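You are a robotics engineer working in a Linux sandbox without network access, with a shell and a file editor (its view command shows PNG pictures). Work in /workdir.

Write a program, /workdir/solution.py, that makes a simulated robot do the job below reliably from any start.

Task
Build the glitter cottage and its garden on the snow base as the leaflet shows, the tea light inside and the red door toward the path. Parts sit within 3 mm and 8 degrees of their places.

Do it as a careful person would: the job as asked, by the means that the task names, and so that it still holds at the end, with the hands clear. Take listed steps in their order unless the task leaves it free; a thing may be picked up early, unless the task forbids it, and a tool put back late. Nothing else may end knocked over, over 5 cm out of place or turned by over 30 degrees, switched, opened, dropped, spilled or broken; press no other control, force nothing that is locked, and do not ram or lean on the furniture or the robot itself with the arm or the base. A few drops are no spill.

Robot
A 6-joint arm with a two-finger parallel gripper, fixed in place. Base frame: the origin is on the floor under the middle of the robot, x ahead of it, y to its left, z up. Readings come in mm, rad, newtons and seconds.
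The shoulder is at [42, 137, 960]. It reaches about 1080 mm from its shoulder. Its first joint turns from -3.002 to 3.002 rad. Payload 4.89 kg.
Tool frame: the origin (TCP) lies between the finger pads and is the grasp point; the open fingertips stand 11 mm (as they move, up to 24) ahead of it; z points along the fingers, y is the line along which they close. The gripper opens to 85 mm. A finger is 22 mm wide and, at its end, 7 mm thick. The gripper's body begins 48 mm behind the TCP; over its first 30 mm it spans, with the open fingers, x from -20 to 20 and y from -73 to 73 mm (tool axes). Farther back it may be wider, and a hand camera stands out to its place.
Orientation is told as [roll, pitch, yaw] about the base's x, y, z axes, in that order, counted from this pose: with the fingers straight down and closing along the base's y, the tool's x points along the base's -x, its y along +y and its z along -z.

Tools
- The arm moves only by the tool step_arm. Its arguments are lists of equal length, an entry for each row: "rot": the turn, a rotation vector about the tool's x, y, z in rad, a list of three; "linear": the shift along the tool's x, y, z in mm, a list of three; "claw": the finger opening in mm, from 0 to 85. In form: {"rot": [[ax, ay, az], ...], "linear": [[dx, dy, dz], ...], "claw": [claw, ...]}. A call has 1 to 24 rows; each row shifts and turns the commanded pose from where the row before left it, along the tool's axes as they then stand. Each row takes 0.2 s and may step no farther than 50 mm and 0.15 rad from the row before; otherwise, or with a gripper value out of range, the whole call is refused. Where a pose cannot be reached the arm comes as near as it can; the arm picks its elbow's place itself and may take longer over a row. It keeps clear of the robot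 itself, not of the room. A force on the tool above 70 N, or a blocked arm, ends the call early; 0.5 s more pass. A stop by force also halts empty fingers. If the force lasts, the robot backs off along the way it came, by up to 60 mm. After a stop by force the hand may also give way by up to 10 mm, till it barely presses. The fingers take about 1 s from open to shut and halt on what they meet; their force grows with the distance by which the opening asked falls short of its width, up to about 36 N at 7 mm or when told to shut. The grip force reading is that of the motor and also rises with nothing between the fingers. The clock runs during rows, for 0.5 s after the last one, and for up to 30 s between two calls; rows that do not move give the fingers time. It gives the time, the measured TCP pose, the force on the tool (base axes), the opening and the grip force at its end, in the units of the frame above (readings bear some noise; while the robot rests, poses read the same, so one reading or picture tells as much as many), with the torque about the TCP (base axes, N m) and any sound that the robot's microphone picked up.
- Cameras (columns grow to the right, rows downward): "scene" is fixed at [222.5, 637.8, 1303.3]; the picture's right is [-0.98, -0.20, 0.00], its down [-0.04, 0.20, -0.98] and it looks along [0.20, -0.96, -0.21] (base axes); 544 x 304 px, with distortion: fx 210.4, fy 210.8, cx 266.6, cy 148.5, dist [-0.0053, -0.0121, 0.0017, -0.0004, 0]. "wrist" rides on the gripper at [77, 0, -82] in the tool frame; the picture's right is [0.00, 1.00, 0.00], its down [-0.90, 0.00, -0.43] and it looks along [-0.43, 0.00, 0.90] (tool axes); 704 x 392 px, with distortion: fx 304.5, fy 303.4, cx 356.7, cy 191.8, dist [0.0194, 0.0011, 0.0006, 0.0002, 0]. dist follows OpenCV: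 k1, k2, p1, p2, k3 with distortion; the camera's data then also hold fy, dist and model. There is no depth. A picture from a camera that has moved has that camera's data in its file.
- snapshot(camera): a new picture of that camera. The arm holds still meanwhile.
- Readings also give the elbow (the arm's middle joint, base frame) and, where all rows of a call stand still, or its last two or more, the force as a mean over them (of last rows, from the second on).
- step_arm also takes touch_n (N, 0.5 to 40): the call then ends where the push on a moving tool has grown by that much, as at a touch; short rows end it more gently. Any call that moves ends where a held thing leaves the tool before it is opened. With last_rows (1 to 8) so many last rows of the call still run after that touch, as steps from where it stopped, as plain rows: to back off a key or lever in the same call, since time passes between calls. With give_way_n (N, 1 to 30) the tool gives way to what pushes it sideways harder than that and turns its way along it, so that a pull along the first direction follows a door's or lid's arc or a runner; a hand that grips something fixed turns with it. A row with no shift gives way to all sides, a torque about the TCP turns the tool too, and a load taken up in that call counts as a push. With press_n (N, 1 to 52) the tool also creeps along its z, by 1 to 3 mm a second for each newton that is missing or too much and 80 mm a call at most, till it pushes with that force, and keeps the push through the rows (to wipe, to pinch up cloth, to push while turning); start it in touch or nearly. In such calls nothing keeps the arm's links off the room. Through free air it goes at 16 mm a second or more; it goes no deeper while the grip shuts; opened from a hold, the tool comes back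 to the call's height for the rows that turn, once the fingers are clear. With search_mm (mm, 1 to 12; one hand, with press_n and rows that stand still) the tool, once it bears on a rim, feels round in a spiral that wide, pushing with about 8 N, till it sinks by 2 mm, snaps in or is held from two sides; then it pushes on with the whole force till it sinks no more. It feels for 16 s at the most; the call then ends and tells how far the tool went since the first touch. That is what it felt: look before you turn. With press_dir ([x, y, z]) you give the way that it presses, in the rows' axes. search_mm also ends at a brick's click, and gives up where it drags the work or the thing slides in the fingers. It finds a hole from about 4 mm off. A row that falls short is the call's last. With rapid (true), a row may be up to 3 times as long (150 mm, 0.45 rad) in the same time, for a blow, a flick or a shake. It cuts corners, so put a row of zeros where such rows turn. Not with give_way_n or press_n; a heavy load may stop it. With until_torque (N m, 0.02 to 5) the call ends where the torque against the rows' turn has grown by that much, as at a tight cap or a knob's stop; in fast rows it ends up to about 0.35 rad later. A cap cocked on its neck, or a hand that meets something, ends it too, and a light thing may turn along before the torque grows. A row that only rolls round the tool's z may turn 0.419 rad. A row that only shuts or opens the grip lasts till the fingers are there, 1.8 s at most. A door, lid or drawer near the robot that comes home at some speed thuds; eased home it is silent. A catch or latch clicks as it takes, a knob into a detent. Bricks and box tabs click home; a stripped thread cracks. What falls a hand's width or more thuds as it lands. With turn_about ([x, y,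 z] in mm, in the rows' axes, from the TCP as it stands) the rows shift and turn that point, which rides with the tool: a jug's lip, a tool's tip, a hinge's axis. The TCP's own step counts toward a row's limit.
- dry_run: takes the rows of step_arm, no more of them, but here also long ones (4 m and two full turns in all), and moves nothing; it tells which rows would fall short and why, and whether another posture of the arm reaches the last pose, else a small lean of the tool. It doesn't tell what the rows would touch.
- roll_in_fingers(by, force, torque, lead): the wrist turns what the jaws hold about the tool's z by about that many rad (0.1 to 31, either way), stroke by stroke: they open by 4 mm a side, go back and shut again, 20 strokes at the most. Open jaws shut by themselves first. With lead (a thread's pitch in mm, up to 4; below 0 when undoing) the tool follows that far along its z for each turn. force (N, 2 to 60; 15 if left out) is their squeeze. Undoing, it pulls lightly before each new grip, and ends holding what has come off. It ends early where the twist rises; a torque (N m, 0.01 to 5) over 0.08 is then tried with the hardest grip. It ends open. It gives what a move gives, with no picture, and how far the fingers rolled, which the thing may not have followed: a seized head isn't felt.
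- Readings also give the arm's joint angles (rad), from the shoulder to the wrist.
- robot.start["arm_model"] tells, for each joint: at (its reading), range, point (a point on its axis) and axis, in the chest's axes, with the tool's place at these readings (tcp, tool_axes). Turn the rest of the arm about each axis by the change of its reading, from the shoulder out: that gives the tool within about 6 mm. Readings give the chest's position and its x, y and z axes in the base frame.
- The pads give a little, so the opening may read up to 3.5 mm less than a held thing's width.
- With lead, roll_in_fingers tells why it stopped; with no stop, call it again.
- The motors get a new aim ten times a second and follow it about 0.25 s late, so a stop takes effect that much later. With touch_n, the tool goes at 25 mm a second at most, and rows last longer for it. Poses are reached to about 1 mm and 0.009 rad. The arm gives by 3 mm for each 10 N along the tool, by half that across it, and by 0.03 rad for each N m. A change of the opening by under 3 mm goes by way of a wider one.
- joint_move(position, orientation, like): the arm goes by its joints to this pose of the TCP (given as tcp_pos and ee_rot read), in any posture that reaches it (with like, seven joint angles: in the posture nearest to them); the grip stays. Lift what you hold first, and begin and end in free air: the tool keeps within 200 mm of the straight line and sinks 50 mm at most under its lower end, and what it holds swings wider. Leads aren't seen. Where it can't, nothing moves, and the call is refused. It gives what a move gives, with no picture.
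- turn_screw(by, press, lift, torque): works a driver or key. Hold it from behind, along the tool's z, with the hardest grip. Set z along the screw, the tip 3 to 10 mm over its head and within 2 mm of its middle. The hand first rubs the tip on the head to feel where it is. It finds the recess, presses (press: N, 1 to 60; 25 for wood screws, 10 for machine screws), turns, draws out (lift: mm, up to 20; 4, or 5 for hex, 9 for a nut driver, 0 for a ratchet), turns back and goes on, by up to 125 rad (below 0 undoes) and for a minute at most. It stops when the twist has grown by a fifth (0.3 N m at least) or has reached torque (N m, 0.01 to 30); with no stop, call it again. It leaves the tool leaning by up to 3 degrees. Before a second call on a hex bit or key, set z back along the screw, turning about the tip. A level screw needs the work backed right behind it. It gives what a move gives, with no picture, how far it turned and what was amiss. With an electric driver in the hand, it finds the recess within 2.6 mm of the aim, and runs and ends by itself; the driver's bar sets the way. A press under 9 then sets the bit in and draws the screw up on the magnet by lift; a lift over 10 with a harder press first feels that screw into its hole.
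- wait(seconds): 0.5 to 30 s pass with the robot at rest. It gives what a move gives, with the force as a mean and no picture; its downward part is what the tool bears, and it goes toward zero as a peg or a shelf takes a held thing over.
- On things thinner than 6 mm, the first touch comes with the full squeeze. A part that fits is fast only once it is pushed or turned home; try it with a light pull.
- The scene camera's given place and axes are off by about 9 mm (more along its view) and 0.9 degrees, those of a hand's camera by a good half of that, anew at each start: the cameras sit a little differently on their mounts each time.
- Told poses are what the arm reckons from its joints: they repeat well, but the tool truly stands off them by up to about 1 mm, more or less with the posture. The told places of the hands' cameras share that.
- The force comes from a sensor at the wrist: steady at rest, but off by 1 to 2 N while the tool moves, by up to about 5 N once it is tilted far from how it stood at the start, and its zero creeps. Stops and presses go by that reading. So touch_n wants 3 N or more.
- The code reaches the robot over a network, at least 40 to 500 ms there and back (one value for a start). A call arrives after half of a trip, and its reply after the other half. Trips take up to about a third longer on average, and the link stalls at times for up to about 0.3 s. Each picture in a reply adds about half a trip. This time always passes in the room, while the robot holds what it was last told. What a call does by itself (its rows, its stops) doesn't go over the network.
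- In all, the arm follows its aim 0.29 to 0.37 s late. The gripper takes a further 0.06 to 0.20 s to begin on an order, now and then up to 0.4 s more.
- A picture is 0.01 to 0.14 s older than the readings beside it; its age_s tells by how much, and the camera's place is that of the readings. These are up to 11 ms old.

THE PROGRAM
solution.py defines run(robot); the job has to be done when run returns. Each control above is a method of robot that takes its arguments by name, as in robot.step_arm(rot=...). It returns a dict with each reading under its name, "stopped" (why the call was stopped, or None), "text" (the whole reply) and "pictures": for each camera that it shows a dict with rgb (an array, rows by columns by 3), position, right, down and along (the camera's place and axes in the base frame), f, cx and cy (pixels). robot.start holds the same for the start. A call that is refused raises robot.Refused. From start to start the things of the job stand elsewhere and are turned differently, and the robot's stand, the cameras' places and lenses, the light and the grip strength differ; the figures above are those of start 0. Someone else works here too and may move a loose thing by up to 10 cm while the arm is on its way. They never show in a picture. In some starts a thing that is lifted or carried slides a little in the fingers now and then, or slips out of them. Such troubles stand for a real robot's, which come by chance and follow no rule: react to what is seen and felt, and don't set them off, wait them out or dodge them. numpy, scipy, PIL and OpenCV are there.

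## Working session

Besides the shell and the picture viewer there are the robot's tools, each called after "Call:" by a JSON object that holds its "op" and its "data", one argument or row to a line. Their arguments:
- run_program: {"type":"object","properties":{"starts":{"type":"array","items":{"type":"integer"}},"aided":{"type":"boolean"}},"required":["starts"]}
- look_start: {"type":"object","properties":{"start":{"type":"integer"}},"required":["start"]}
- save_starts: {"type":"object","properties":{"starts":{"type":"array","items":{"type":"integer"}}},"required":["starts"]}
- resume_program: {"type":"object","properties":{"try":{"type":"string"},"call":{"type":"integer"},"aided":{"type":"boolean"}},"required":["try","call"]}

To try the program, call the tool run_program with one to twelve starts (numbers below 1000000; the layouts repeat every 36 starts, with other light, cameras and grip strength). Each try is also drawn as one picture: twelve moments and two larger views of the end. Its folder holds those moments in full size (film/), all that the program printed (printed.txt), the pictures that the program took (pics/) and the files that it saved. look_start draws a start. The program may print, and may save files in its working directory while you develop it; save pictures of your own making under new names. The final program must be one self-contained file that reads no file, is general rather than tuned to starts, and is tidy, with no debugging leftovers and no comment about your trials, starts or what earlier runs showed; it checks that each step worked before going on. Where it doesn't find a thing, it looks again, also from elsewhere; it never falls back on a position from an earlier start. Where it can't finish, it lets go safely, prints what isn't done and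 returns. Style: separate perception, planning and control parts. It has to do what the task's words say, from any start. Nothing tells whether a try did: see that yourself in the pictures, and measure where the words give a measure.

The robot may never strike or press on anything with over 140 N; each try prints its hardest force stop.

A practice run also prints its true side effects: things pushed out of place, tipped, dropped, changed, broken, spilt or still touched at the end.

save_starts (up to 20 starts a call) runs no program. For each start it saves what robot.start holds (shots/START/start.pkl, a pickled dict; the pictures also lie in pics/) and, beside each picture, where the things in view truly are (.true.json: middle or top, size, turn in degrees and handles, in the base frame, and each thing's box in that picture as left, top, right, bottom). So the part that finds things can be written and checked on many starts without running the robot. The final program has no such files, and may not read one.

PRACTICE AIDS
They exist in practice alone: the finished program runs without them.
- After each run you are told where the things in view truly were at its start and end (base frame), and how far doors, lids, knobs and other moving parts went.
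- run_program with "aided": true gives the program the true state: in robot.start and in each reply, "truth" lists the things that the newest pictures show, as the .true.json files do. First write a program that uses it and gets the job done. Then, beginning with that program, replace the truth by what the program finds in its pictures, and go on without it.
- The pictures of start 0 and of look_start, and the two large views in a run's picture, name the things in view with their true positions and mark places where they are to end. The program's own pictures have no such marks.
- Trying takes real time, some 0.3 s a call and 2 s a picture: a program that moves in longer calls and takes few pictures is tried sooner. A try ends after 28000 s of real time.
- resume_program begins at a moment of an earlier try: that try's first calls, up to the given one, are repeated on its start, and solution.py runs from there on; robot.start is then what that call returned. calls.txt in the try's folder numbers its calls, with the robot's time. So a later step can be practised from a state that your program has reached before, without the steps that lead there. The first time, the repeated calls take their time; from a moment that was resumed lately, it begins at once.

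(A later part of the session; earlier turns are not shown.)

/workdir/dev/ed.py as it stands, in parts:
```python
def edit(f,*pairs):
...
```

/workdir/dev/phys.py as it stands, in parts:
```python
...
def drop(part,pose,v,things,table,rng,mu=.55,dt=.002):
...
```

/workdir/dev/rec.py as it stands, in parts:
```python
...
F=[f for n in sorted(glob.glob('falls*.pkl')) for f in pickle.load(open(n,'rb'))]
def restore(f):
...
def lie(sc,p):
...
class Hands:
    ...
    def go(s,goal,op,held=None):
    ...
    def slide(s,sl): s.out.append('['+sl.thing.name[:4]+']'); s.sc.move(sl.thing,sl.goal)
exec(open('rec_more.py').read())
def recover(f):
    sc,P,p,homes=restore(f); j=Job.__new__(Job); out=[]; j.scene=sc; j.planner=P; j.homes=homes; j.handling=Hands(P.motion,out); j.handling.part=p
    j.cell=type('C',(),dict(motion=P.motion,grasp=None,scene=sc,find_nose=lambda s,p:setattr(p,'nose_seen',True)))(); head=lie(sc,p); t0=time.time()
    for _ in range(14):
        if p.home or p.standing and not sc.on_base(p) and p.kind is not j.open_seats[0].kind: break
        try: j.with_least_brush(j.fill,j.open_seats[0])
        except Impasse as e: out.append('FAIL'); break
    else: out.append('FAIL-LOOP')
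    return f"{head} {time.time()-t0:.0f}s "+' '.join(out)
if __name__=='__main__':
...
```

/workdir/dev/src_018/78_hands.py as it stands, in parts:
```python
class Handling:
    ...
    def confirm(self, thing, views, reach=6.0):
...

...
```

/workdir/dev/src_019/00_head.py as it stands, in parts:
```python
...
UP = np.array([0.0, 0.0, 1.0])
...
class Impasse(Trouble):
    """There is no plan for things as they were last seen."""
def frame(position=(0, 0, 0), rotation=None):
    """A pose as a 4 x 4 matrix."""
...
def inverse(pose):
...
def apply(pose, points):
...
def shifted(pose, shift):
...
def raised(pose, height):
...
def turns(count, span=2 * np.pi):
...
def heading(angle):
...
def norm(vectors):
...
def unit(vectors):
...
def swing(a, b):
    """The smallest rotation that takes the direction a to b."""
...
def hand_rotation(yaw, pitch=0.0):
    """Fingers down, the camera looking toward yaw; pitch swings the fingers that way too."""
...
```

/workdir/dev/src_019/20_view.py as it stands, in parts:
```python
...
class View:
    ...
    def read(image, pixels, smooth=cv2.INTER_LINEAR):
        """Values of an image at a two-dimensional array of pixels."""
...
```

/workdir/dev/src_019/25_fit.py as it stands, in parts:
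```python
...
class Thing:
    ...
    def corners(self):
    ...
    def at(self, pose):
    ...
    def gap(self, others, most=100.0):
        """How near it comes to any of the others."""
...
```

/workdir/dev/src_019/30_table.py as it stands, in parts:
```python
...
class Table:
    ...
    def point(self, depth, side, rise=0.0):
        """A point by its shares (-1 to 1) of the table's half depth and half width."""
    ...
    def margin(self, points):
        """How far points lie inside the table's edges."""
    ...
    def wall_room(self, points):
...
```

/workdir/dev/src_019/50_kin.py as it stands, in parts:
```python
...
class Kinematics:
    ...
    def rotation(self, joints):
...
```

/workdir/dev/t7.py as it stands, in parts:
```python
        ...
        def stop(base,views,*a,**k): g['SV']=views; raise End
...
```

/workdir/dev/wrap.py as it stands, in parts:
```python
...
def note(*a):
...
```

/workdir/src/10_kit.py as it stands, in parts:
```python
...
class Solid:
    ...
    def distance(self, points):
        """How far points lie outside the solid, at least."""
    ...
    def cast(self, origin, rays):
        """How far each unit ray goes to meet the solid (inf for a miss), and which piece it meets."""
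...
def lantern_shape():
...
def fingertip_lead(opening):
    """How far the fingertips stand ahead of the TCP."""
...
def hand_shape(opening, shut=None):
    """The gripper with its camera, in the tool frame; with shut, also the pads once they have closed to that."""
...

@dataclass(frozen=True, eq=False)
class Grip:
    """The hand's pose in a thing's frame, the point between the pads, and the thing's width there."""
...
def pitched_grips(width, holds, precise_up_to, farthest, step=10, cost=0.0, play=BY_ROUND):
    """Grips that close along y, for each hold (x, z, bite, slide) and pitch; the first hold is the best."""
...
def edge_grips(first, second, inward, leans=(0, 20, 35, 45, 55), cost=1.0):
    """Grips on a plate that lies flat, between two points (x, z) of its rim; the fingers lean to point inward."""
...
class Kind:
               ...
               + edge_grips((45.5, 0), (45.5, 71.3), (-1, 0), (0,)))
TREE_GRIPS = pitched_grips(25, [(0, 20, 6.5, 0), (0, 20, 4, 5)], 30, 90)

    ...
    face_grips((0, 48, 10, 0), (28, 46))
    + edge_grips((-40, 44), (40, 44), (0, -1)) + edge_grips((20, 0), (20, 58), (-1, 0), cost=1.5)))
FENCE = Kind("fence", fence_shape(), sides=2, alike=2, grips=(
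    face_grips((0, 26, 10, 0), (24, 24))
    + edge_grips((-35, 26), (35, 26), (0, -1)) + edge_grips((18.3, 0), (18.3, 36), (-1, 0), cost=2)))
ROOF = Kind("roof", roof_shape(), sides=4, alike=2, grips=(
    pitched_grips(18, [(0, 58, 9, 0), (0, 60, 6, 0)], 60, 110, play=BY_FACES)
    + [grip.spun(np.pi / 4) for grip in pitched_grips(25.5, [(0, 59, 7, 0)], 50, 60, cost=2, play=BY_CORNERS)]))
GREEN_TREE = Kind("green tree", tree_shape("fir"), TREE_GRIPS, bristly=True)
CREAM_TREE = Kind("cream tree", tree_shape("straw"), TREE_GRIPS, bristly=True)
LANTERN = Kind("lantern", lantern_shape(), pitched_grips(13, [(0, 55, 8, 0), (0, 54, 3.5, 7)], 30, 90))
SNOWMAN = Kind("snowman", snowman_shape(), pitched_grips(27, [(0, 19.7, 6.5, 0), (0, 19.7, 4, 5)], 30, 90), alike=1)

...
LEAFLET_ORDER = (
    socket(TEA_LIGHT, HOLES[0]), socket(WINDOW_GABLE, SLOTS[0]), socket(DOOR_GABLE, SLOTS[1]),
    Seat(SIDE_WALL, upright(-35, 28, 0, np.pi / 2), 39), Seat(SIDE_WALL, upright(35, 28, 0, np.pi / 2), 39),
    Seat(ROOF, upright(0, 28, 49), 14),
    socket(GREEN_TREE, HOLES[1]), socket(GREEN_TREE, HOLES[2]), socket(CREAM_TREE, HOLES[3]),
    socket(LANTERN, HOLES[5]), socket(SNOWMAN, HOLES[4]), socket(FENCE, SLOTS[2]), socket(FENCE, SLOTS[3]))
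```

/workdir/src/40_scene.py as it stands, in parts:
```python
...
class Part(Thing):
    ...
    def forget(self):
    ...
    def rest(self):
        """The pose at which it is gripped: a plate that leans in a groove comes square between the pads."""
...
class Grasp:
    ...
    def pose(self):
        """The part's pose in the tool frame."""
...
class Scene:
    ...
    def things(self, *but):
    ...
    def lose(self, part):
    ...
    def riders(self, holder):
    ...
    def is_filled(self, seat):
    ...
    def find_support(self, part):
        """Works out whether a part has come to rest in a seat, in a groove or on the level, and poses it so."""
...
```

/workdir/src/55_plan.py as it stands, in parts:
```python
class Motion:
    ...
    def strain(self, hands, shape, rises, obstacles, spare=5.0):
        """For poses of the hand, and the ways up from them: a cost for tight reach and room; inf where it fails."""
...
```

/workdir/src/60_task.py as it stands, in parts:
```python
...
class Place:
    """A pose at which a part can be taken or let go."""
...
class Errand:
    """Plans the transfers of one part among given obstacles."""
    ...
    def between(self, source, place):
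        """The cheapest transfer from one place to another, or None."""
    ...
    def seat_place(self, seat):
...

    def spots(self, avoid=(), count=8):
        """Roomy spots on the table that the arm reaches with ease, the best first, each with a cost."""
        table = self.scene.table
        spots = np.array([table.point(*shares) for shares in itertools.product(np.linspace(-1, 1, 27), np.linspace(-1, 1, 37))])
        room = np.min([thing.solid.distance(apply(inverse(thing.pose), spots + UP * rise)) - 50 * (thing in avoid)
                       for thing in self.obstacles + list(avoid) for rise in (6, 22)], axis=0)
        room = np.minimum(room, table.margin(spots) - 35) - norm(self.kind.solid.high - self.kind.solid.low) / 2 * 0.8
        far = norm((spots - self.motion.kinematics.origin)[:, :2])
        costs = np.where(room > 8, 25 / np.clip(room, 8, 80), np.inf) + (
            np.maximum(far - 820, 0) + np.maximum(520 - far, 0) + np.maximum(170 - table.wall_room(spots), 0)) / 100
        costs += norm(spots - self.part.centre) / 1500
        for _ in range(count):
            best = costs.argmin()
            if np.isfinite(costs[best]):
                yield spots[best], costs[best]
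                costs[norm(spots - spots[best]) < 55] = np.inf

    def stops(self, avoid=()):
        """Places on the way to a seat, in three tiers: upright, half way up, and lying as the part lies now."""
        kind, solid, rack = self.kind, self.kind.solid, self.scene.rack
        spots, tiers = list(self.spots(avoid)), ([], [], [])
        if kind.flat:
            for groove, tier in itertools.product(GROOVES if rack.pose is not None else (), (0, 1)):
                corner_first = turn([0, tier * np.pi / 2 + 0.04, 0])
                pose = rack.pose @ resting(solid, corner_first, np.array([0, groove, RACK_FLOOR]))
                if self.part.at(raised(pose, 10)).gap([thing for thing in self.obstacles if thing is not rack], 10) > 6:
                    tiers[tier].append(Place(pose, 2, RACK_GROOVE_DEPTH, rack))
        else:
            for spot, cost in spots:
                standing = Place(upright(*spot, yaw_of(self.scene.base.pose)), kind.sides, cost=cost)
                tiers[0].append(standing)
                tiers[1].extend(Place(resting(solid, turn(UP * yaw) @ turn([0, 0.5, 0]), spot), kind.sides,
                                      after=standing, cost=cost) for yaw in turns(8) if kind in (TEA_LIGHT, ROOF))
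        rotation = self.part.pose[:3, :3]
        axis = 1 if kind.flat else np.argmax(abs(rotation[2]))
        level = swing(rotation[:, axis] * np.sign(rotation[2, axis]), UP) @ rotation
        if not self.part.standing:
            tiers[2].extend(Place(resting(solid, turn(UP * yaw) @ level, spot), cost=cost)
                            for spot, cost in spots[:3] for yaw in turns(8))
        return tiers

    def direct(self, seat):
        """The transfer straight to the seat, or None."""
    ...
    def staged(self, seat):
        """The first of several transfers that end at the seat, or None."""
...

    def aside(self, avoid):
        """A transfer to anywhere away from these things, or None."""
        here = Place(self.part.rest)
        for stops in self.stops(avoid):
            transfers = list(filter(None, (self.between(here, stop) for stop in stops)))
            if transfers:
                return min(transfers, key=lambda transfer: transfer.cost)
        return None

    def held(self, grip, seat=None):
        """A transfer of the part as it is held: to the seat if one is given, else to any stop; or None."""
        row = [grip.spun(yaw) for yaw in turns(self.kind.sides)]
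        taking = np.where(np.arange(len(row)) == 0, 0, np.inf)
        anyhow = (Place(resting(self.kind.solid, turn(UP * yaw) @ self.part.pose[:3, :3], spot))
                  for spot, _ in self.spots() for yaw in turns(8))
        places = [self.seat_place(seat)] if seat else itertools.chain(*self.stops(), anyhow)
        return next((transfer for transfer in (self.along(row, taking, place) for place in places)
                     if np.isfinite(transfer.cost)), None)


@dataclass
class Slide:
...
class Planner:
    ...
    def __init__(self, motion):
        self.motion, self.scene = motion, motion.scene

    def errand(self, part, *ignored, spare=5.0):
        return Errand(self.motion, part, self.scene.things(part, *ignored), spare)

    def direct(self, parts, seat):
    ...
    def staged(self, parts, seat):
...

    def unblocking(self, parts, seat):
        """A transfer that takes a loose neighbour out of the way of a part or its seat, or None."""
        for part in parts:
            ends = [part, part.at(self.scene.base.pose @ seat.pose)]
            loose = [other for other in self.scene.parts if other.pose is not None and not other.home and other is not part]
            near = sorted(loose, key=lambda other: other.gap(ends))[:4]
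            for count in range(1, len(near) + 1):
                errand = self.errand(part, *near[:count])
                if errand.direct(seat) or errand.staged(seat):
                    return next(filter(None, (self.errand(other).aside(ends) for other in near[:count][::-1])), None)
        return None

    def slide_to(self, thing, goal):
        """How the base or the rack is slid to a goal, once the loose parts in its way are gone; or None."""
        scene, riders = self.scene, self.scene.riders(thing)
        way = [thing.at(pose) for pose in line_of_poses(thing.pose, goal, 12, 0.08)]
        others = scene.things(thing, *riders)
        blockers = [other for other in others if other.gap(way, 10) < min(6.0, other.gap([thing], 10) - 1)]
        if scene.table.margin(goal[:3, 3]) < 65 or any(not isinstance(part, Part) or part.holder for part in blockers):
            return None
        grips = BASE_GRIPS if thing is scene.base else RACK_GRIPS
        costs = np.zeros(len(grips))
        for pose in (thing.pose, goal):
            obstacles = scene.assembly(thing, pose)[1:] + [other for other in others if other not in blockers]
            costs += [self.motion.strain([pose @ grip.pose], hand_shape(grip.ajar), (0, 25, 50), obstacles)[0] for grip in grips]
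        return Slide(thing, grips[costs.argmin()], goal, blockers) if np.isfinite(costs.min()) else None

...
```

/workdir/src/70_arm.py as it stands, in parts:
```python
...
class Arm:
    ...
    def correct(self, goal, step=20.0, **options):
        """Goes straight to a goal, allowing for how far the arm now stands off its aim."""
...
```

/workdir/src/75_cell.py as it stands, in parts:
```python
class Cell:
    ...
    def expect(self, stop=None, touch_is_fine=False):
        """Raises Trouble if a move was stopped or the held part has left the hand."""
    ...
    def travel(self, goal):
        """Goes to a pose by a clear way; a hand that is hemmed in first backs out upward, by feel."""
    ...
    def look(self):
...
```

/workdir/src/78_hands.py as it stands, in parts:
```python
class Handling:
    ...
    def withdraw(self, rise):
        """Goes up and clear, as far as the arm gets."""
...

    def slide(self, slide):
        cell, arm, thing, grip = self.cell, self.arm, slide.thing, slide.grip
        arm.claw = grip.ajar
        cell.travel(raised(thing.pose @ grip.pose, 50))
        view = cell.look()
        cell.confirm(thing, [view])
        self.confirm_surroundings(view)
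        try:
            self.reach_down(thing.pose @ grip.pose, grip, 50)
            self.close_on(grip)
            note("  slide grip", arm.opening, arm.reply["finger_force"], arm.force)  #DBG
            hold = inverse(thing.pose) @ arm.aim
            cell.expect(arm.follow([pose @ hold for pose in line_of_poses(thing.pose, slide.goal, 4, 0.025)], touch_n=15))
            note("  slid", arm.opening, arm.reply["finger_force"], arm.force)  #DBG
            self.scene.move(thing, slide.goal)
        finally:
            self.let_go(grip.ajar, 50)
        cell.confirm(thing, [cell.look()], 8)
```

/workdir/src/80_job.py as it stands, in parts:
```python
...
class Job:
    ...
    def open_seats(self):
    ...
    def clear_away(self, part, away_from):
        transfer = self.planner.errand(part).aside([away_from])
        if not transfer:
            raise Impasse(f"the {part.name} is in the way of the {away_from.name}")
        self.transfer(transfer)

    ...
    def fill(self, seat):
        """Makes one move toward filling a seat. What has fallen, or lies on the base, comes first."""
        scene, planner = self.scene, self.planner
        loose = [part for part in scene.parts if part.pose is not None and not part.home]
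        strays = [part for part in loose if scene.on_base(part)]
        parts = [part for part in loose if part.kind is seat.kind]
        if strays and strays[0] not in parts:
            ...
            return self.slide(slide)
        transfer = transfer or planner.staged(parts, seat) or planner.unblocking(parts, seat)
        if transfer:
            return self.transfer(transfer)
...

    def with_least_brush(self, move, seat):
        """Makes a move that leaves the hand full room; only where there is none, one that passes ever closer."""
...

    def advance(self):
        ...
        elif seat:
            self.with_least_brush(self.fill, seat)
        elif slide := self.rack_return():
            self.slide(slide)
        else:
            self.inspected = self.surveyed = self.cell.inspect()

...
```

View /workdir/view/a.png

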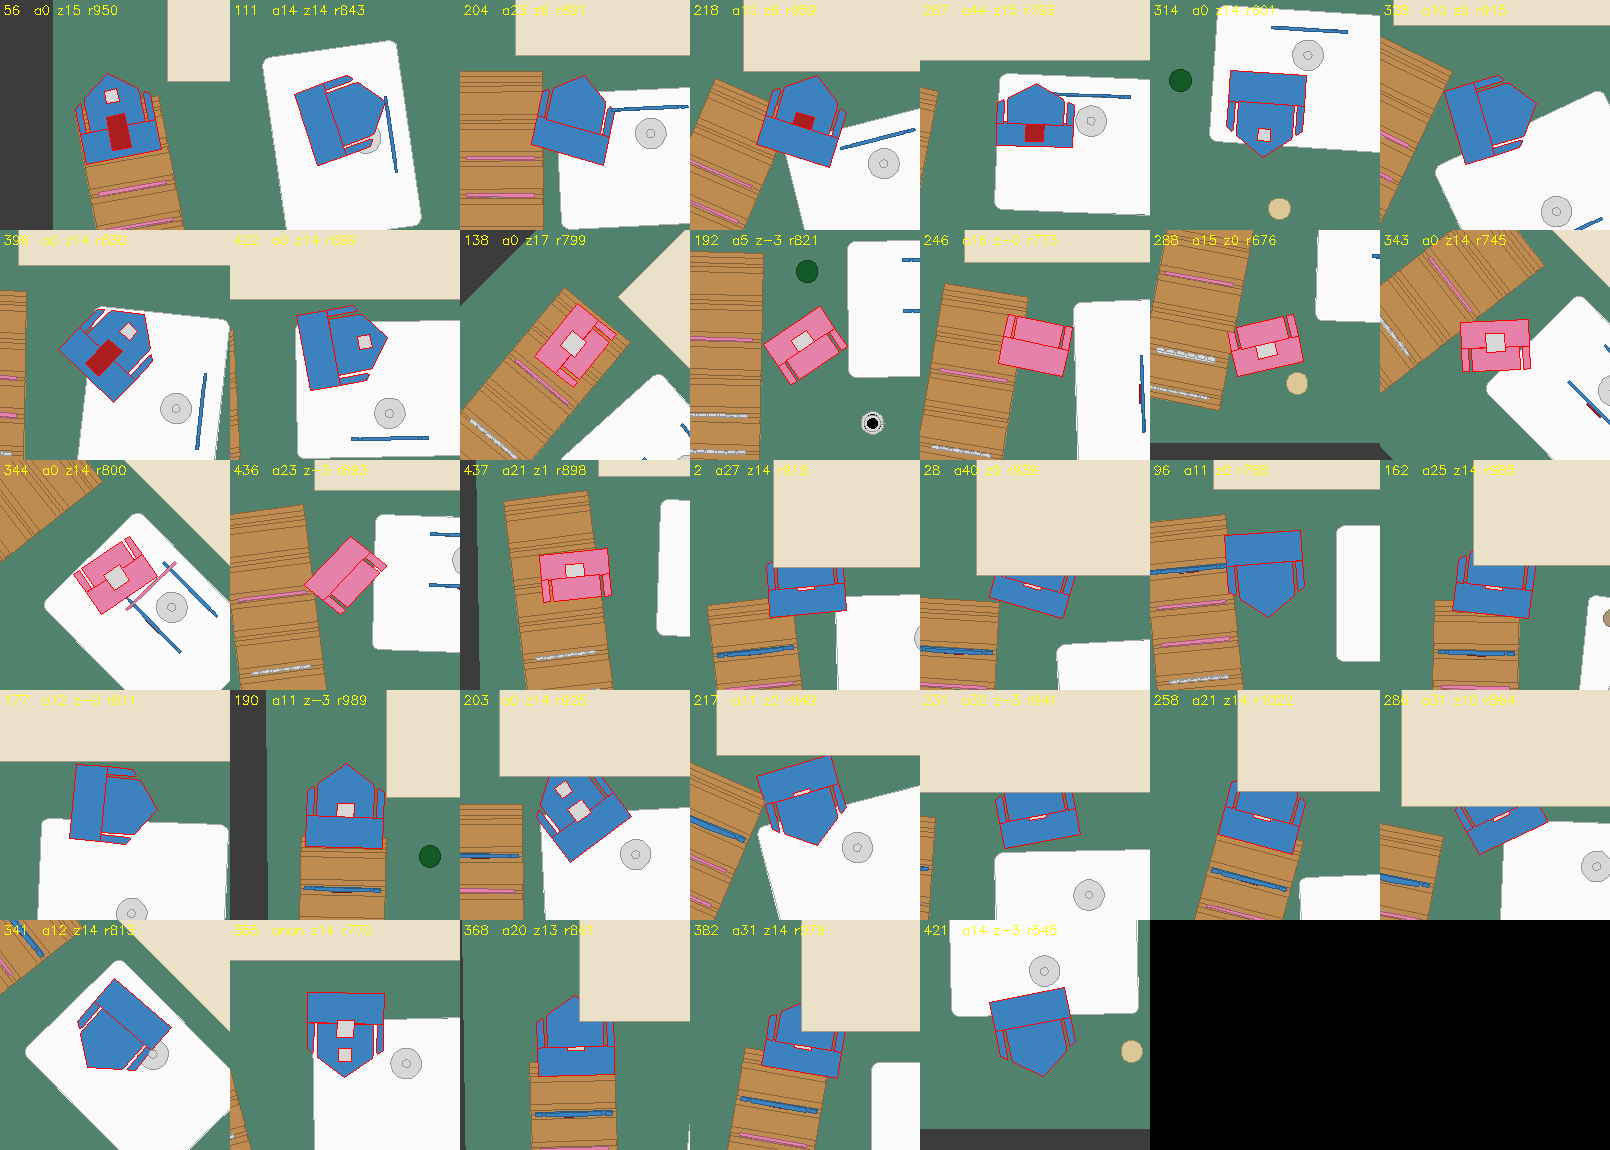

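```bash
cd /workdir/dev; cat > t54.py <<'E'
from rec import *
for i in map(int,sys.argv[1:]):
    sc,P,p,h=restore(F[i]); e=P.errand(p); here=Place(p.rest)
    ok=[]
    for row in p.kind.rows:
        c=e.strain(here,row)+np.array([g.cost for g in row])
        if np.isfinite(c).any():
            g=row[c.argmin()]; H=p.rest@g.pose; ok.append(('E' if g.edgewise else '')+'%.0f'%(np.degrees(np.arccos(-H[2,2]))))
    tiers=e.stops(); seat=[s for s in LEAFLET_ORDER if not sc.is_filled(s)][0]
    print(i,lie(sc,p),'take',len(ok),ok[:6],'stops',[len(t) for t in tiers],[sum(bool(e.between(here,s)) for s in t) for t in tiers],'on',[int(bool(e.between(s,e.seat_place(seat)))) for s in tiers[0]][:6])
E
timeout 550 python t54.py 56 111 204 218 287 314 328 396 422 138 192 246 288 343 344 436 437 2 28 96 162 177 190 203 217 231 258 286 341 355 368 382 421 66 94 133 146 270 311 378 392 405 471 2>&1 | grep -v -i warn; ls ../runs | tail -12; cat restate.py | head -30
```

```text
  g=row[c.argmin()]; H=p.rest@g.pose; ok.append(('E' if g.edgewise else '')+'%.0f'%(np.degrees(np.arccos(-H[2,2]))))
  low=p.corners[:,2].min()-sc.table.height; a=np.degrees(np.arccos(abs(p.pose[2,1]))) if p.kind.flat else np.degrees(lean_of(p.pose))
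56 door gable a0 z15 r950 take 0 [] stops [2, 2, 24] [0, 0, 0] on [1, 0]
111 door gable a14 z14 r843 take 0 [] stops [2, 2, 0] [0, 0, 0] on [1, 0]
204 door gable a23 z6 r891 take 0 [] stops [2, 2, 8] [0, 0, 0] on [1, 0]
218 door gable a10 z6 r959 take 0 [] stops [2, 2, 0] [0, 0, 0] on [1, 1]
287 door gable a44 z15 r793 take 0 [] stops [2, 2, 8] [0, 0, 0] on [1, 1]
314 door gable a0 z14 r601 take 4 ['E0', 'E0', 'E20', 'E20'] stops [2, 2, 24] [0, 0, 4] on [1, 1]
328 door gable a10 z0 r915 take 3 ['E11', 'E26', 'E36'] stops [2, 2, 8] [0, 0, 4] on [1, 1]
396 door gable a0 z14 r830 take 5 ['E0', 'E0', 'E0', 'E0', 'E20'] stops [2, 2, 8] [0, 0, 0] on [1, 1]
422 door gable a0 z14 r699 take 3 ['E0', 'E0', 'E20'] stops [2, 2, 0] [0, 0, 0] on [1, 1]
138 side wall a0 z17 r799 take 0 [] stops [3, 3, 16] [0, 0, 0] on [1, 1, 1]
192 side wall a5 z-3 r821 take 0 [] stops [3, 3, 16] [0, 0, 0] on [1, 1, 0]
246 side wall a16 z-0 r773 take 1 ['E16'] stops [3, 3, 8] [0, 0, 0] on [1, 1, 1]
288 side wall a15 z0 r676 take 0 [] stops [3, 3, 24] [0, 0, 0] on [1, 1, 1]
343 side wall a0 z14 r745 take 12 ['E0', 'E0', 'E0', 'E0', 'E20', 'E20'] stops [3, 3, 16] [0, 0, 0] on [1, 1, 1]
344 side wall a0 z14 r800 take 0 [] stops [4, 4, 16] [0, 0, 0] on [1, 1, 1, 1]
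436 side wall a23 z-3 r893 take 2 ['67', '67'] stops [3, 3, 24] [0, 0, 0] on [1, 0, 0]
437 side wall a21 z1 r898 take 0 [] stops [4, 4, 24] [0, 0, 0] on [1, 1, 0, 0]
2 window gable a27 z14 r918 take 5 ['E37', 'E37', 'E49', 'E49', 'E57'] stops [1, 1, 8] [0, 0, 3] on [1]
28 window gable a40 z0 r939 take 0 [] stops [1, 1, 8] [0, 0, 0] on [1]
96 window gable a11 z0 r788 take 3 ['E31', 'E31', 'E46'] stops [1, 1, 8] [0, 0, 0] on [1]
162 window gable a25 z14 r985 take 0 [] stops [1, 1, 0] [0, 0, 0] on [1]
177 window gable a12 z-0 r811 take 8 ['E12', 'E9', 'E9', 'E23', 'E23', 'E33'] stops [1, 1, 8] [0, 0, 1] on [1]
190 window gable a11 z-3 r989 take 0 [] stops [1, 1, 0] [0, 0, 0] on [1]
203 window gable a0 z14 r925 take 0 [] stops [1, 1, 8] [0, 0, 0] on [1]
217 window gable a11 z2 r949 take 0 [] stops [1, 1, 0] [0, 0, 0] on [1]
231 window gable a32 z-3 r941 take 0 [] stops [1, 1, 16] [0, 0, 0] on [1]
258 window gable a21 z14 r1022 take 0 [] stops [1, 1, 16] [0, 0, 0] on [1]
286 window gable a31 z10 r864 take 2 ['E31', 'E31'] stops [1, 1, 8] [0, 0, 0] on [1]
341 window gable a12 z14 r813 take 6 ['E12', 'E12', 'E8', 'E8', 'E23', 'E23'] stops [1, 1, 16] [0, 0, 0] on [1]
355 window gable anan z14 r770 take 11 ['Enan', 'Enan', 'E20', 'E20', 'E20', 'E20'] stops [1, 1, 8] [0, 0, 0] on [1]
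368 window gable a20 z13 r861 take 0 [] stops [1, 1, 16] [0, 0, 0] on [1]
382 window gable a31 z14 r979 take 0 [] stops [1, 1, 8] [0, 0, 0] on [1]
421 window gable a14 z-3 r545 take 6 ['E24', 'E24', 'E37', 'E37', 'E47', 'E56'] stops [1, 1, 0] [0, 0, 0] on [1]
66 fence a16 z12 r762 take 0 [] stops [5, 5, 24] [0, 0, 0] on [1, 1, 1, 1, 0]
94 fence a5 z10 r797 take 0 [] stops [6, 6, 24] [0, 0, 0] on [1, 1, 1, 1, 0, 0]
133 fence a5 z-3 r790 take 0 [] stops [5, 5, 24] [0, 0, 0] on [1, 1, 1, 1, 0]
146 fence a0 z0 r670 take 0 [] stops [5, 5, 24] [0, 0, 0] on [1, 1, 1, 1, 1]
270 fence a6 z12 r843 take 0 [] stops [6, 6, 24] [0, 0, 0] on [1, 1, 1, 1, 0, 0]
311 fence a0 z15 r731 take 0 [] stops [6, 6, 24] [0, 0, 0] on [1, 1, 1, 1, 1, 1]
378 fence a28 z3 r630 take 0 [] stops [5, 5, 24] [0, 0, 0] on [1, 1, 1, 1, 1]
392 fence a26 z0 r756 take 0 [] stops [5, 5, 24] [0, 0, 0] on [1, 1, 1, 1, 0]
405 fence a33 z0 r709 take 0 [] stops [5, 5, 24] [0, 0, 0] on [1, 1, 1, 1, 0]
471 fence a26 z0 r733 take 0 [] stops [6, 6, 24] [0, 0, 0] on [1, 1, 1, 1, 1, 0]
019_start3
019_start35
019_start6
019_start8
020_start42
020_start44
020_start51
020_start52
020_start53
020_start60
020_start64
020_start71
import sys,os
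os.environ['OMP_NUM_THREADS']='1'
import replay,glob,pickle
gl=glob.glob
replay.glob=type('G',(),{'glob':staticmethod(lambda p: gl(p.replace('/workdir/src/','/workdir/dev/src_017/')))})
for a in sys.argv[1:]:
    run,stop=a.split(':'); g=replay.play(run,int(stop),echo=False)
    pickle.dump(g['_STATES'],open(g['R'].dir+'/states.pkl','wb')); print(run,g['R'].i,flush=True)
```

```bash
cd /workdir/dev; cp -r ../src src_020; cat > e.py <<'E'
from ed import *
edit('10_kit.py',
'''TREE_GRIPS = pitched_grips(25, [(0, 20, 6.5, 0), (0, 20, 4, 5)], 30, 90)''',
'''TREE_GRIPS = pitched_grips(25, [(0, 20, 6.5, 0), (0, 20, 4, 5)], 30, 130) + pitched_grips(19, [(0, 6, 4, -6)], None, 170, cost=1)''',
'''    + edge_grips((-40, 44), (40, 44), (0, -1)) + edge_grips((20, 0), (20, 58), (-1, 0), cost=1.5)))''',
'''    + edge_grips((-40, 44), (40, 44), (0, -1)) + edge_grips((20, 0), (20, 58), (-1, 0), cost=1.5)
    + edge_grips((-40, 16), (40, 16), (0, 1), (0, 20, 35), 2.5) + edge_grips((-14, 0), (-14, 58), (-1, 0), (20, 35), 2.5)
    + edge_grips((-40, 20), (40, 20), (0, -1), (20, 35), 2.5) + edge_grips((-40, 44), (40, 44), (0, 1), (20, 35), 2.5)))''',
'''    + edge_grips((-35, 26), (35, 26), (0, -1)) + edge_grips((18.3, 0), (18.3, 36), (-1, 0), cost=2)))''',
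'''    + edge_grips((-35, 26), (35, 26), (0, -1)) + edge_grips((18.3, 0), (18.3, 36), (-1, 0), cost=2)
    + edge_grips((-35, 12), (35, 12), (0, 1), (0, 20, 35), 2.5) + edge_grips((-18.3, 0), (-18.3, 36), (-1, 0), (20, 35), 2.5)
    + edge_grips((-35, 12), (35, 12), (0, -1), (20, 35), 2.5) + edge_grips((-35, 26), (35, 26), (0, 1), (20, 35), 2.5)))''',
'''LANTERN = Kind("lantern", lantern_shape(), pitched_grips(13, [(0, 55, 8, 0), (0, 54, 3.5, 7)], 30, 90))''',
'''LANTERN = Kind("lantern", lantern_shape(), (
    pitched_grips(13, [(0, 55, 8, 0), (0, 54, 3.5, 7)], 30, 130) + pitched_grips(15, [(0, 7, 3, 4)], None, 150, cost=1)))''',
'''pitched_grips(27, [(0, 19.7, 6.5, 0), (0, 19.7, 4, 5)], 30, 90), alike=1)''',
'''pitched_grips(27, [(0, 19.7, 6.5, 0), (0, 19.7, 4, 5)], 30, 130), alike=1)''')

between('60_task.py','    def spots(self','    def stops(self','''    def spots(self, avoid=(), count=8):
        """Roomy spots that the arm reaches with ease, the best first, each with a cost. A plate may also lie on the base."""
        table, base = self.scene.table, self.scene.base
        spots = np.array([table.point(*shares) for shares in itertools.product(np.linspace(-1, 1, 27), np.linspace(-1, 1, 37))])
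        on_base = (abs(apply(inverse(base.pose), spots)[:, :2]) < base.solid.high[:2] - 28).all(1) & (self.kind.flat and not avoid)
        spots[on_base, 2] = base.pose[2, 3]
        room = np.min([thing.solid.distance(apply(inverse(thing.pose), spots + UP * rise)) - 50 * (thing in avoid)
                       + 1000 * (on_base & (thing is base)) for thing in self.obstacles + list(avoid) for rise in (6, 22)], axis=0)
        room = np.minimum(room, table.margin(spots) - (10 if self.kind.flat else 35)) - 0.4 * norm(self.kind.solid.high - self.kind.solid.low)
        costs = np.where(room > 8, self.awkwardness(spots, room), np.inf) + norm(spots - self.part.centre) / 1500
        for _ in range(count):
            best = costs.argmin()
            if np.isfinite(costs[best]):
                yield spots[best], costs[best]
                costs[norm(spots - spots[best]) < 55] = np.inf

    def awkwardness(self, spots, room):
        """A cost for working at spots with so much room around them."""
        far = norm((spots - self.motion.kinematics.origin)[..., :2])
        return 25 / np.clip(room, 8, 80) + (np.maximum(far - 820, 0) + np.maximum(520 - far, 0)
                                            + np.maximum(170 - self.scene.table.wall_room(spots), 0)) / 100

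''')
edit('60_task.py','for spot, cost in spots[:3] for yaw in turns(8))','for spot, cost in spots[:4] for yaw in turns(8))',
'''        spots, tiers = list(self.spots(avoid)), ([], [], [])''','''        spots, tiers = list(self.spots(avoid)), ([], [], [])''')
between('60_task.py','    def aside(self','    def held(self','''    def asides(self, avoid):
        """Yields transfers to other places, away from these things; the best first."""
        here = Place(self.part.rest)
        for stops in self.stops(avoid):
            stops = [stop for stop in stops if norm((self.part.at(stop.pose).centre - self.part.centre)[:2]) > 30]
            yield from sorted(filter(None, (self.between(here, stop) for stop in stops)), key=lambda transfer: transfer.cost)

''')
edit('60_task.py','''@dataclass
class Slide:''','''    def drags(self):
        """Level shifts that take the lying part to a less awkward place without running into anything; the best first."""
        part, table = self.part, self.scene.table

        def cost_at(shift):
            lying = part.at(shifted(part.pose, shift + UP * (table.height - part.corners[:, 2].min())))
            room = min(lying.gap(self.obstacles, 60), table.margin(lying.corners).min() - 10)
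            return self.awkwardness(lying.centre, room + 8) + (room < 1) + norm(shift) / 300

        floors, options = [min(part.gap([thing], 5), 3) - 1 for thing in self.obstacles], []
        for angle in turns(24):
            for length in range(8, 170, 8):
                moved = part.at(shifted(part.pose, length * heading(angle)))
                if table.margin(moved.corners).min() < min(15, table.margin(part.corners).min()) or any(
                        moved.gap([thing], 5) < floor for thing, floor in zip(self.obstacles, floors)):
                    break
                options += [length * heading(angle)] * (length % 16 == 0)
        costs = np.array([cost_at(shift) for shift in options])
        return [options[index] for index in costs.argsort() if costs[index] < cost_at(0 * UP) - 0.3]

    def drag(self):
        """How the part is drawn out into the open under the shut fingertips, or None."""
        part, shape = self.part, hand_shape(0)
        top = part.centre + 200 * UP
        contact = top - UP * cast([part], top, -UP[None])[0][0]
        if not np.isfinite(contact).all():
            return None
        rotations = [hand_rotation(yaw, pitch) for pitch in (0, 0.25, -0.25, 0.5, -0.5) for yaw in turns(12)]
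        hands = np.array([frame(contact - rotation[:, 2] * fingertip_lead(0), rotation) for rotation in rotations])
        costs = 2 * (1 + hands[:, 2, 2]) + np.maximum(self.motion.strain(hands, shape, (3,), self.obstacles),
                                                      self.motion.strain(hands, shape, (15, 50), self.obstacles + [part]))
        hands, costs = hands[np.isfinite(costs)], costs[np.isfinite(costs)]
        for shift in self.drags()[:40 * len(hands)]:
            along = np.max([self.motion.strain([shifted(hand, share * shift) for hand in hands], shape, (3,), self.obstacles)
                            for share in (0.25, 0.5, 0.75, 1)], axis=0)
            if np.isfinite(along).any():
                return Drag(part, hands[np.argmin(costs + along)], shift)
        return None


@dataclass
class Drag:
    """A part that lies where no grip gets at it, the pose of the hand on it, and the shift that frees it."""
    part: Part
    hand: np.ndarray
    shift: np.ndarray


@dataclass
class Slide:''')
edit('60_task.py','''                     if np.isfinite(transfer.cost)), None)


    def drags''','''                     if np.isfinite(transfer.cost)), None)

    def drags''')
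between('60_task.py','    def unblocking(self','    def slide_to(self','''    def unblocking(self, part, seat):
        """A transfer that takes a loose neighbour, or a plate in the rack, out of a part's way to its seat; or None."""
        scene = self.scene
        ends = [part, part.at(scene.base.pose @ seat.pose)]
        loose = [other for other in scene.parts if other.pose is not None and not other.home and other is not part]
        near = sorted(loose, key=lambda other: other.gap(ends, 250))[:4]
        plates = scene.riders(scene.rack) if part.kind.flat and not part.standing else []

        def is_free(gone, *newcomers):
            errand = Errand(self.motion, part, scene.things(part, *gone) + list(newcomers))
            return errand.direct(seat) or errand.staged(seat)

        suspects = list(dict.fromkeys(near + plates))
        if not is_free(suspects):
            return None
        for other in filter(lambda other: is_free([other]), suspects):
            for transfer in itertools.islice(self.errand(other).asides(ends), 4):
                if is_free([other], other.at(transfer.goal)):
                    return transfer
        standing = [other for other in sorted(loose, key=lambda other: other.gap(ends, 250)) if not other.holder][:3]
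        for count in range(2, len(standing) + 1):
            if is_free(standing[:count]):
                return next((transfer for other in standing[:count] if other not in self.set_aside
                             for transfer in self.errand(other).asides(ends)), None)
        return None

''')
edit('60_task.py','''        self.motion, self.scene = motion, motion.scene

    def errand''','''        self.motion, self.scene = motion, motion.scene
        self.set_aside = []

    def errand''')
edit('80_job.py','''        transfer = self.planner.errand(part).aside([away_from])
''','''        transfer = next(self.planner.errand(part).asides([away_from]), None)
''','''        transfer = transfer or planner.staged(parts, seat) or planner.unblocking(parts, seat)
''','''        transfer = transfer or planner.staged(parts, seat) or next(filter(None, (planner.unblocking(part, seat) for part in parts)), None)
        if transfer and transfer.part not in parts:
            planner.set_aside.append(transfer.part)
''','''    def with_least_brush(self, move, seat):''','''    def draw_out(self, seat):
        """Drags the fallen part that holds up the work to where the hand can get at it."""
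        lying = [part for part in self.scene.parts if part.pose is not None and not part.holder and not part.standing
                 and (part.kind is seat.kind or self.scene.on_base(part))]
        drag = next(filter(None, (self.planner.errand(part).drag() for part in lying)), None)
        if not drag:
            raise Impasse(f"the arm finds no way to bring the {seat.kind.name} to its place")
        note("  plan drag", drag.part.name, drag.shift)  #DBG
        self.surveyed = False
        self.handling.drag(drag)

    def with_least_brush(self, move, seat):''','''            self.with_least_brush(self.fill, seat)
''','''            try:
                self.with_least_brush(self.fill, seat)
            except Impasse:
                self.with_least_brush(self.draw_out, seat)
''')
E
python e.py; cd ..; sh dev/build.sh; cd dev
python - <<'E'
s=open('rec.py').read()
s=s.replace("""        except Impasse as e: out.append('FAIL'); break""","""        except Impasse as e:
            try: j.with_least_brush(j.draw_out,j.open_seats[0])
            except Impasse: out.append('FAIL'); break""").replace("np.arccos(abs(p.pose[2,1]))","np.arccos(min(1,abs(p.pose[2,1])))")
open('rec.py','w').write(s)
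open('rec_more.py','w').write('''
def _drag(s,d):
    p=d.part; sc=s.sc; s.out.append('DRAG%.0f'%norm(d.shift)); s.go(raised(d.hand,50),0); s.hand=raised(shifted(d.hand,d.shift),50)
    q=drop(p,raised(shifted(p.pose,d.shift),.5),(0,0,0),sc.things(p),sc.table,s.rng); p.forget(); p.pose=q; sc.find_support(p)
Hands.drag=_drag
''')
E
cp r0.log b0.log; cp r1.log b1.log
export OMP_NUM_THREADS=1
(timeout 560 python rec.py '[35,130,238,252,348,362,441,101,115,277,292,304,305,334,452,478,118,211,321,376,403,416,268,59,276,66,94,133,146,270,311,378,392,405,471]' > r0.log 2>&1 &
timeout 560 python rec.py '[56,111,204,218,287,314,328,396,422,138,192,246,288,343,344,436,437,2,28,96,162,177,190,203,217,231,258,286,341,355,368,382,421]' > r1.log 2>&1; wait); cat r0.log r1.log | cut -c1-150
```

```text
3010 solution.py
35 2 cream tree a104 z0 r717 26s DRAG128 20>14T 41>50T 10>10S
130 9 cream tree a104 z15 r839 7s 49>61T NOROUTE 30>60T 10>10S
238 17 cream tree a104 z0 r765 18s DRAG80 49>61T 41>50T 20>20S
252 18 cream tree a126 z-0 r822 10s 31>14Tb6 31>60T 10>10S
348 25 cream tree a104 z0 r940 40s DRAG96 DRAG96 lant0>0T 20>14T 50>40T 10>10S
362 26 cream tree a104 z0 r655 3s 46>60T 51>40T 10>10S
441 32 cream tree a41 z-1 r734 14s DRAG160 6>20T 30>60T 10>10S
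101 7 green tree a81 z0 r642 3s 22>14T 50>40T 10>10S
115 8 green tree a104 z14 r901 15s DRAG128 20>14T 30>60T 0>0S
277 20 green tree a89 z0 r704 11s DRAG160 20>14T 50>40T 10>10S
292 21 green tree a104 z0 r763 20s FAIL
304 22 green tree a104 z0 r835 9s DRAG48 24>10T 31>60T 10>10S
305 22 green tree a104 z0 r814 30s FAIL
334 24 green tree a104 z0 r779 46s lant10>10T crea30>30T snow10>10T lant10>10T 26>40T 31>60T 10>10S
452 33 green tree a104 z0 r653 4s 49>61T 50>40T gree10>10S 10>10S
478 35 green tree a104 z0 r904 4s 6>20T 31>60T 10>10S
118 8 lantern a91 z-1 r897 15s DRAG128 snow10>10T 21>70T 10>10S
211 15 lantern a91 z13 r793 4s 1>0Tb9 30>60T 10>10S
321 23 lantern a91 z-1 r579 18s DRAG96 31>60T 10>10S
376 27 lantern a92 z-1 r642 3s 10>10T 40>50T 10>10S
403 29 lantern a91 z-1 r797 29s DRAG48 31>60Tb6 10>10S
416 30 lantern a91 z-1 r635 30s DRAG48 FAIL
268 19 snowman a99 z-3 r888 3s FAIL
59 4 roof a132 z-1 r849 6s DRAG32 FAIL
276 20 roof a136 z-1 r790 3s DRAG96 16>20T 10>51T 0>0S
66 4 fence a16 z12 r762 9s E36>20Tb9 E35>55R 42>48R 2>0S
94 6 fence a5 z10 r797 3s FAIL
133 9 fence a5 z-3 r790 12s DRAG64 DRAG16 FAIL
146 10 fence a0 z0 r670 6s DRAG64 E45>45R 2>0S
270 19 fence a6 z12 r843 7s E14>20T E35>55R 42>48R 2>0S
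311 22 fence a0 z15 r731 6s DRAG144 E35>55R 62>28R 2>0S
378 27 fence a28 z3 r630 3s E8>20T E45>45R 2>0S
392 28 fence a26 z0 r756 6s E6>20T E35>55R 62>28R 2>0S
405 29 fence a33 z0 r709 8s E33>0T E35>55R 62>28R 2>0S
471 34 fence a26 z0 r733 6s E6>20T E35>55R 72>18R 2>0S
56 4 door gable a0 z15 r950 10s DRAG80 FAIL
111 8 door gable a14 z14 r843 8s E29>35Tb6 side20>22R E35>56R 62>32R 2>0S
204 15 door gable a23 z6 r891 11s sideE35>35Rb6 E24>20Tb6 E55>36R 52>42R 2>0S
218 16 door gable a10 z6 r959 1s FAIL
287 21 door gable a44 z15 r793 16s DRAG128 DRAG16 DRAG48 crea10>10T E23>35T E45>46R 62>30S
314 23 door gable a0 z14 r601 2s E0>0T E45>46R 52>40S
328 24 door gable a10 z0 r915 2s E11>20T E35>56R 42>52R 22>20S
396 29 door gable a0 z14 r830 3s E0>0T E45>45R 62>32R 2>0S
422 31 door gable a0 z14 r699 2s E0>0T E45>46R 62>30S
138 10 side wall a0 z17 r799 5s E20>20T E35>55R 52>38R side0>0S 2>0S
192 14 side wall a5 z-3 r821 4s E30>35T E35>55R 62>32R 2>0S
246 18 side wall a16 z-0 r773 5s E16>0T E45>45R 2>0S
288 21 side wall a15 z0 r676 7s crea0>0T E35>20T E35>55R 2>0S
343 25 side wall a0 z14 r745 9s E20>20T E45>46R 2>0S
344 25 side wall a0 z14 r800 4s E0>0T E45>46R 2>0S
436 32 side wall a23 z-3 r893 13s side0>2R E18>35T E45>45R 62>32R side2>0S 2>0S
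437 32 side wall a21 z1 r898 2s E1>20T E35>55R 2>0S
2 0 window gable a27 z14 r918 10s lant0>0T E37>20T E45>46R 62>30S
28 2 window gable a40 z0 r939 10s DRAG32 DRAG16 DRAG16 FAIL
96 7 window gable a11 z0 r788 3s E46>35T E55>36R 62>30S
162 12 window gable a25 z14 r985 2s FAIL
177 13 window gable a12 z-0 r811 2s E12>0T E55>36R 62>30S
190 14 window gable a11 z-3 r989 7s DRAG16 DRAG16 FAIL
203 15 window gable a0 z14 r925 2s FAIL
217 16 window gable a11 z2 r949 2s FAIL
231 17 window gable a32 z-3 r941 5s DRAG16 FAIL
258 19 window gable a21 z14 r1022 3s FAIL
286 21 window gable a31 z10 r864 2s E31>0T E45>46R 62>30S
341 25 window gable a12 z14 r813 2s E12>0T E45>46R 62>30S
355 26 window gable a0 z14 r770 2s E20>20T E55>36R 52>40S
368 27 window gable a20 z13 r861 3s FAIL
382 28 window gable a31 z14 r979 12s E31>0Tb6 E20>20T E45>46R 62>30S
421 31 window gable a14 z-3 r545 2s E24>20T E55>36R 62>30S
```

```bash
cd /workdir/dev; cat > t54.py <<'E'
from rec import *
for i in map(int,sys.argv[1:]):
    sc,P,p,h=restore(F[i]); e=P.errand(p); here=Place(p.rest)
    ok=[]
    for row in p.kind.rows:
        c=e.strain(here,row)+np.array([g.cost for g in row])
        if np.isfinite(c).any():
            g=row[c.argmin()]; H=p.rest@g.pose; ok.append(('E' if g.edgewise else '')+'%.0f/%.0f'%(np.degrees(np.arccos(-g.pose[2,2])),np.degrees(np.arccos(-H[2,2]))))
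    tiers=e.stops(); seat=[s for s in LEAFLET_ORDER if not sc.is_filled(s)][0]
    print(i,lie(sc,p),'take',len(ok),ok[:8],'stops',[len(t) for t in tiers],[sum(bool(e.between(here,s)) for s in t) for t in tiers],'on',[int(bool(e.between(s,e.seat_place(seat)))) for s in tiers[0]][:6])
for k in (GREEN_TREE,LANTERN,SNOWMAN):
    print(k.name,[('%.0f'%np.degrees(np.arccos(-r[0].pose[2,2])),int(r[0].width),sum(np.isfinite(g.cost) for g in r)) for r in k.rows if r[0].pose[2,2]>-.1 and r[0].pose[0,2]>0])
E
timeout 500 python t54.py 35 292 305 416 334 133 59 94 268
```

```text
35 cream tree a104 z0 r717 take 14 ['110/12', '120/16', '110/12', '130/26', '110/12', '120/16', '120/16', '130/26'] stops [8, 0, 32] [0, 0, 0] on [1, 1, 1, 1, 1, 1]
292 green tree a104 z0 r763 take 13 ['80/24', '70/35', '90/14', '80/26', '100/4', '90/14', '110/6', '100/4'] stops [8, 0, 32] [0, 0, 0] on [1, 1, 1, 1, 1, 1]
305 green tree a104 z0 r814 take 26 ['80/24', '90/14', '80/26', '100/4', '80/24', '90/17', '110/6', '90/14'] stops [8, 0, 32] [0, 0, 0] on [1, 1, 1, 1, 1, 1]
416 lantern a91 z-1 r635 take 4 ['90/1', '100/9', '90/1', '100/9'] stops [8, 0, 32] [0, 0, 0] on [1, 1, 1, 1, 1, 1]
334 green tree a104 z0 r779 take 6 ['130/26', '120/19', '130/26', '130/26', '120/19', '130/26'] stops [8, 0, 32] [0, 0, 3] on [1, 1, 1, 1, 1, 1]
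133 fence a5 z-3 r790 take 0 [] stops [5, 5, 32] [0, 0, 0] on [1, 1, 1, 1, 0]
59 roof a132 z-1 r849 take 0 [] stops [1, 8, 8] [0, 0, 0] on [1]
94 fence a5 z10 r797 take 0 [] stops [6, 6, 32] [0, 0, 0] on [1, 1, 1, 1, 0, 0]
268 snowman a99 z-3 r888 take 0 [] stops [8, 0, 32] [0, 0, 0] on [1, 1, 1, 1, 1, 1]
green tree [('90', 25, np.int64(36)), ('100', 25, np.int64(36)), ('90', 25, np.int64(36)), ('110', 25, np.int64(36)), ('100', 25, np.int64(36)), ('120', 25, np.int64(36)), ('90', 19, np.int64(0)), ('110', 25, np.int64(36)), ('130', 25, np.int64(36)), ('100', 19, np.int64(0)), ('120', 25, np.int64(36)), ('110', 19, np.int64(0)), ('130', 25, np.int64(36)), ('120', 19, np.int64(0)), ('130', 19, np.int64(0)), ('140', 19, np.int64(0)), ('150', 19, np.int64(36)), ('160', 19, np.int64(36)), ('170', 19, np.int64(36))]
lantern [('90', 13, np.int64(36)), ('100', 13, np.int64(36)), ('90', 13, np.int64(36)), ('110', 13, np.int64(36)), ('100', 13, np.int64(36)), ('120', 13, np.int64(36)), ('90', 15, np.int64(36)), ('110', 13, np.int64(36)), ('130', 13, np.int64(36)), ('100', 15, np.int64(36)), ('120', 13, np.int64(36)), ('110', 15, np.int64(36)), ('130', 13, np.int64(36)), ('120', 15, np.int64(36)), ('130', 15, np.int64(36)), ('140', 15, np.int64(36)), ('150', 15, np.int64(36))]
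snowman [('90', 27, np.int64(36)), ('100', 27, np.int64(36)), ('90', 27, np.int64(36)), ('110', 27, np.int64(36)), ('100', 27, np.int64(36)), ('120', 27, np.int64(36)), ('110', 27, np.int64(36)), ('130', 27, np.int64(36)), ('120', 27, np.int64(36)), ('130', 27, np.int64(36))]
```

```bash
cd /workdir/dev; cat > e.py <<'E'
from ed import *
edit('10_kit.py',' + pitched_grips(19, [(0, 6, 4, -6)], None, 170, cost=1)','')
edit('60_task.py','''        level = swing(rotation[:, axis] * np.sign(rotation[2, axis]), UP) @ rotation
''','''        level = swing(rotation[:, axis] * np.sign(rotation[2, axis]), UP) @ rotation
        if kind.round and axis < 2:
            level = swing(rotation[:, 2], unit(rotation[:, 2] * [1, 1, 0])) @ rotation
''','range(8, 170, 8)','range(8, 230, 8)')
between('60_task.py','    def drag(self)','@dataclass\nclass Drag','''    def drag(self):
        """How the part is drawn out into the open under the shut fingertips, or None."""
        part, shape, shifts = self.part, hand_shape(0), self.drags()[:40]
        inward = unit((self.motion.kinematics.origin - part.centre) * [1, 1, 0])
        rotations = [hand_rotation(yaw, pitch) for pitch in (0, 0.25, -0.25, 0.5, -0.5, 0.7) for yaw in turns(12)]
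        hands, costs = [], []
        for offset in (0, 15, 30) if self.kind.flat else (0,):
            top = part.centre + inward * offset + UP * 200
            depth = cast([part], top, -UP[None])[0][0]
            for rotation in rotations * bool(np.isfinite(depth)):
                hands.append(frame(top - UP * depth - rotation[:, 2] * fingertip_lead(0), rotation))
                costs.append(offset / 15 + 2 * (1 + rotation[2, 2]))
        for rises, obstacles in (((5,), self.obstacles), ((18, 50), self.obstacles + [part])):
            costs = costs + self.motion.strain(hands, shape, rises, obstacles) if hands else np.zeros(0)
            hands, costs = list(itertools.compress(hands, np.isfinite(costs))), costs[np.isfinite(costs)]
        for shift in shifts if hands else ():
            along = sum(self.motion.strain([shifted(hand, share * shift) for hand in hands], shape, (5,), self.obstacles)
                        for share in np.linspace(0.2, 1, 5)) / 5
            if np.isfinite(along).any():
                return Drag(part, hands[np.argmin(costs + along)], shift)
        return None


''')
edit('78_hands.py','''    def slide(self, slide):''','''    def drag(self, drag):
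        cell, arm, part = self.cell, self.arm, drag.part
        arm.claw, planned = 0.0, part.centre
        cell.travel(raised(drag.hand, 50))
        cell.confirm(part, [cell.look()])
        try:
            cell.expect(arm.correct(shifted(drag.hand, part.centre - planned + UP * 18), 10, touch_n=5))
            cell.expect(arm.shift(UP * -28, 1.5, touch_n=3), touch_is_fine=True)
            note("  on it", arm.touched, (arm.pose - drag.hand)[2, 3], arm.force)  #DBG
            if arm.touched:
                stop = arm.shift(drag.shift, 5, rest=0, press_n=3, press_dir=(-arm.pose[2, :3]).tolist())
                note("  dragged", stop, (arm.pose - drag.hand)[:3, 3], arm.force)  #DBG
                part.pose = shifted(part.pose, (arm.pose - drag.hand)[:3, 3])
        finally:
            self.scene.lose(part)
            self.withdraw(50)

    def slide(self, slide):''')
E
python e.py; cd ..; sh dev/build.sh; cd dev
export OMP_NUM_THREADS=1
(timeout 560 python rec.py '[35,238,348,292,305,334,416,118,321,403,133,59,94,268]' > r0.log 2>&1 &
timeout 560 python rec.py '[56,218,287,28,162,190,203,217,231,258,368,382]' > r1.log 2>&1; wait); cat r0.log r1.log | cut -c1-150
```

```text
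3032 solution.py
35 2 cream tree a104 z0 r717 6s 16>30T 30>60T 10>10S
238 17 cream tree a104 z0 r765 14s lant10>10T 6>20T 41>50T 10>10S
348 25 cream tree a104 z0 r940 26s lant0>0T snow40>40Tb6 26>40T 31>60T 10>10S
292 21 green tree a104 z0 r763 4s 24>10T 51>40T 10>10S
305 22 green tree a104 z0 r814 3s 14>0T 31>60T 10>10S
334 24 green tree a104 z0 r779 42s lant10>10T crea30>30T snow10>10T lant10>10T 26>40T 31>60T 10>10S
416 30 lantern a91 z-1 r635 3s 1>0T 30>60T 10>10S
118 8 lantern a91 z-1 r897 4s 10>10T 20>70T 10>10S
321 23 lantern a91 z-1 r579 3s 11>10T 60>30T 10>10S
403 29 lantern a91 z-1 r797 3s 1>0T 40>50T 10>10S
133 9 fence a5 z-3 r790 12s DRAG64 DRAG16 FAIL
59 4 roof a132 z-1 r849 6s DRAG32 FAIL
94 6 fence a5 z10 r797 3s FAIL
268 19 snowman a99 z-3 r888 3s FAIL
56 4 door gable a0 z15 r950 9s DRAG96 FAIL
218 16 door gable a10 z6 r959 2s FAIL
287 21 door gable a44 z15 r793 16s DRAG128 DRAG16 DRAG48 crea10>10T E23>35T E45>46R 62>30S
28 2 window gable a40 z0 r939 11s DRAG32 DRAG16 DRAG16 FAIL
162 12 window gable a25 z14 r985 3s FAIL
190 14 window gable a11 z-3 r989 6s DRAG32 FAIL
203 15 window gable a0 z14 r925 2s FAIL
217 16 window gable a11 z2 r949 2s FAIL
231 17 window gable a32 z-3 r941 6s DRAG16 FAIL
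258 19 window gable a21 z14 r1022 3s FAIL
368 27 window gable a20 z13 r861 3s FAIL
382 28 window gable a31 z14 r979 13s E31>0Tb6 E20>20T E45>46R 62>30S
```

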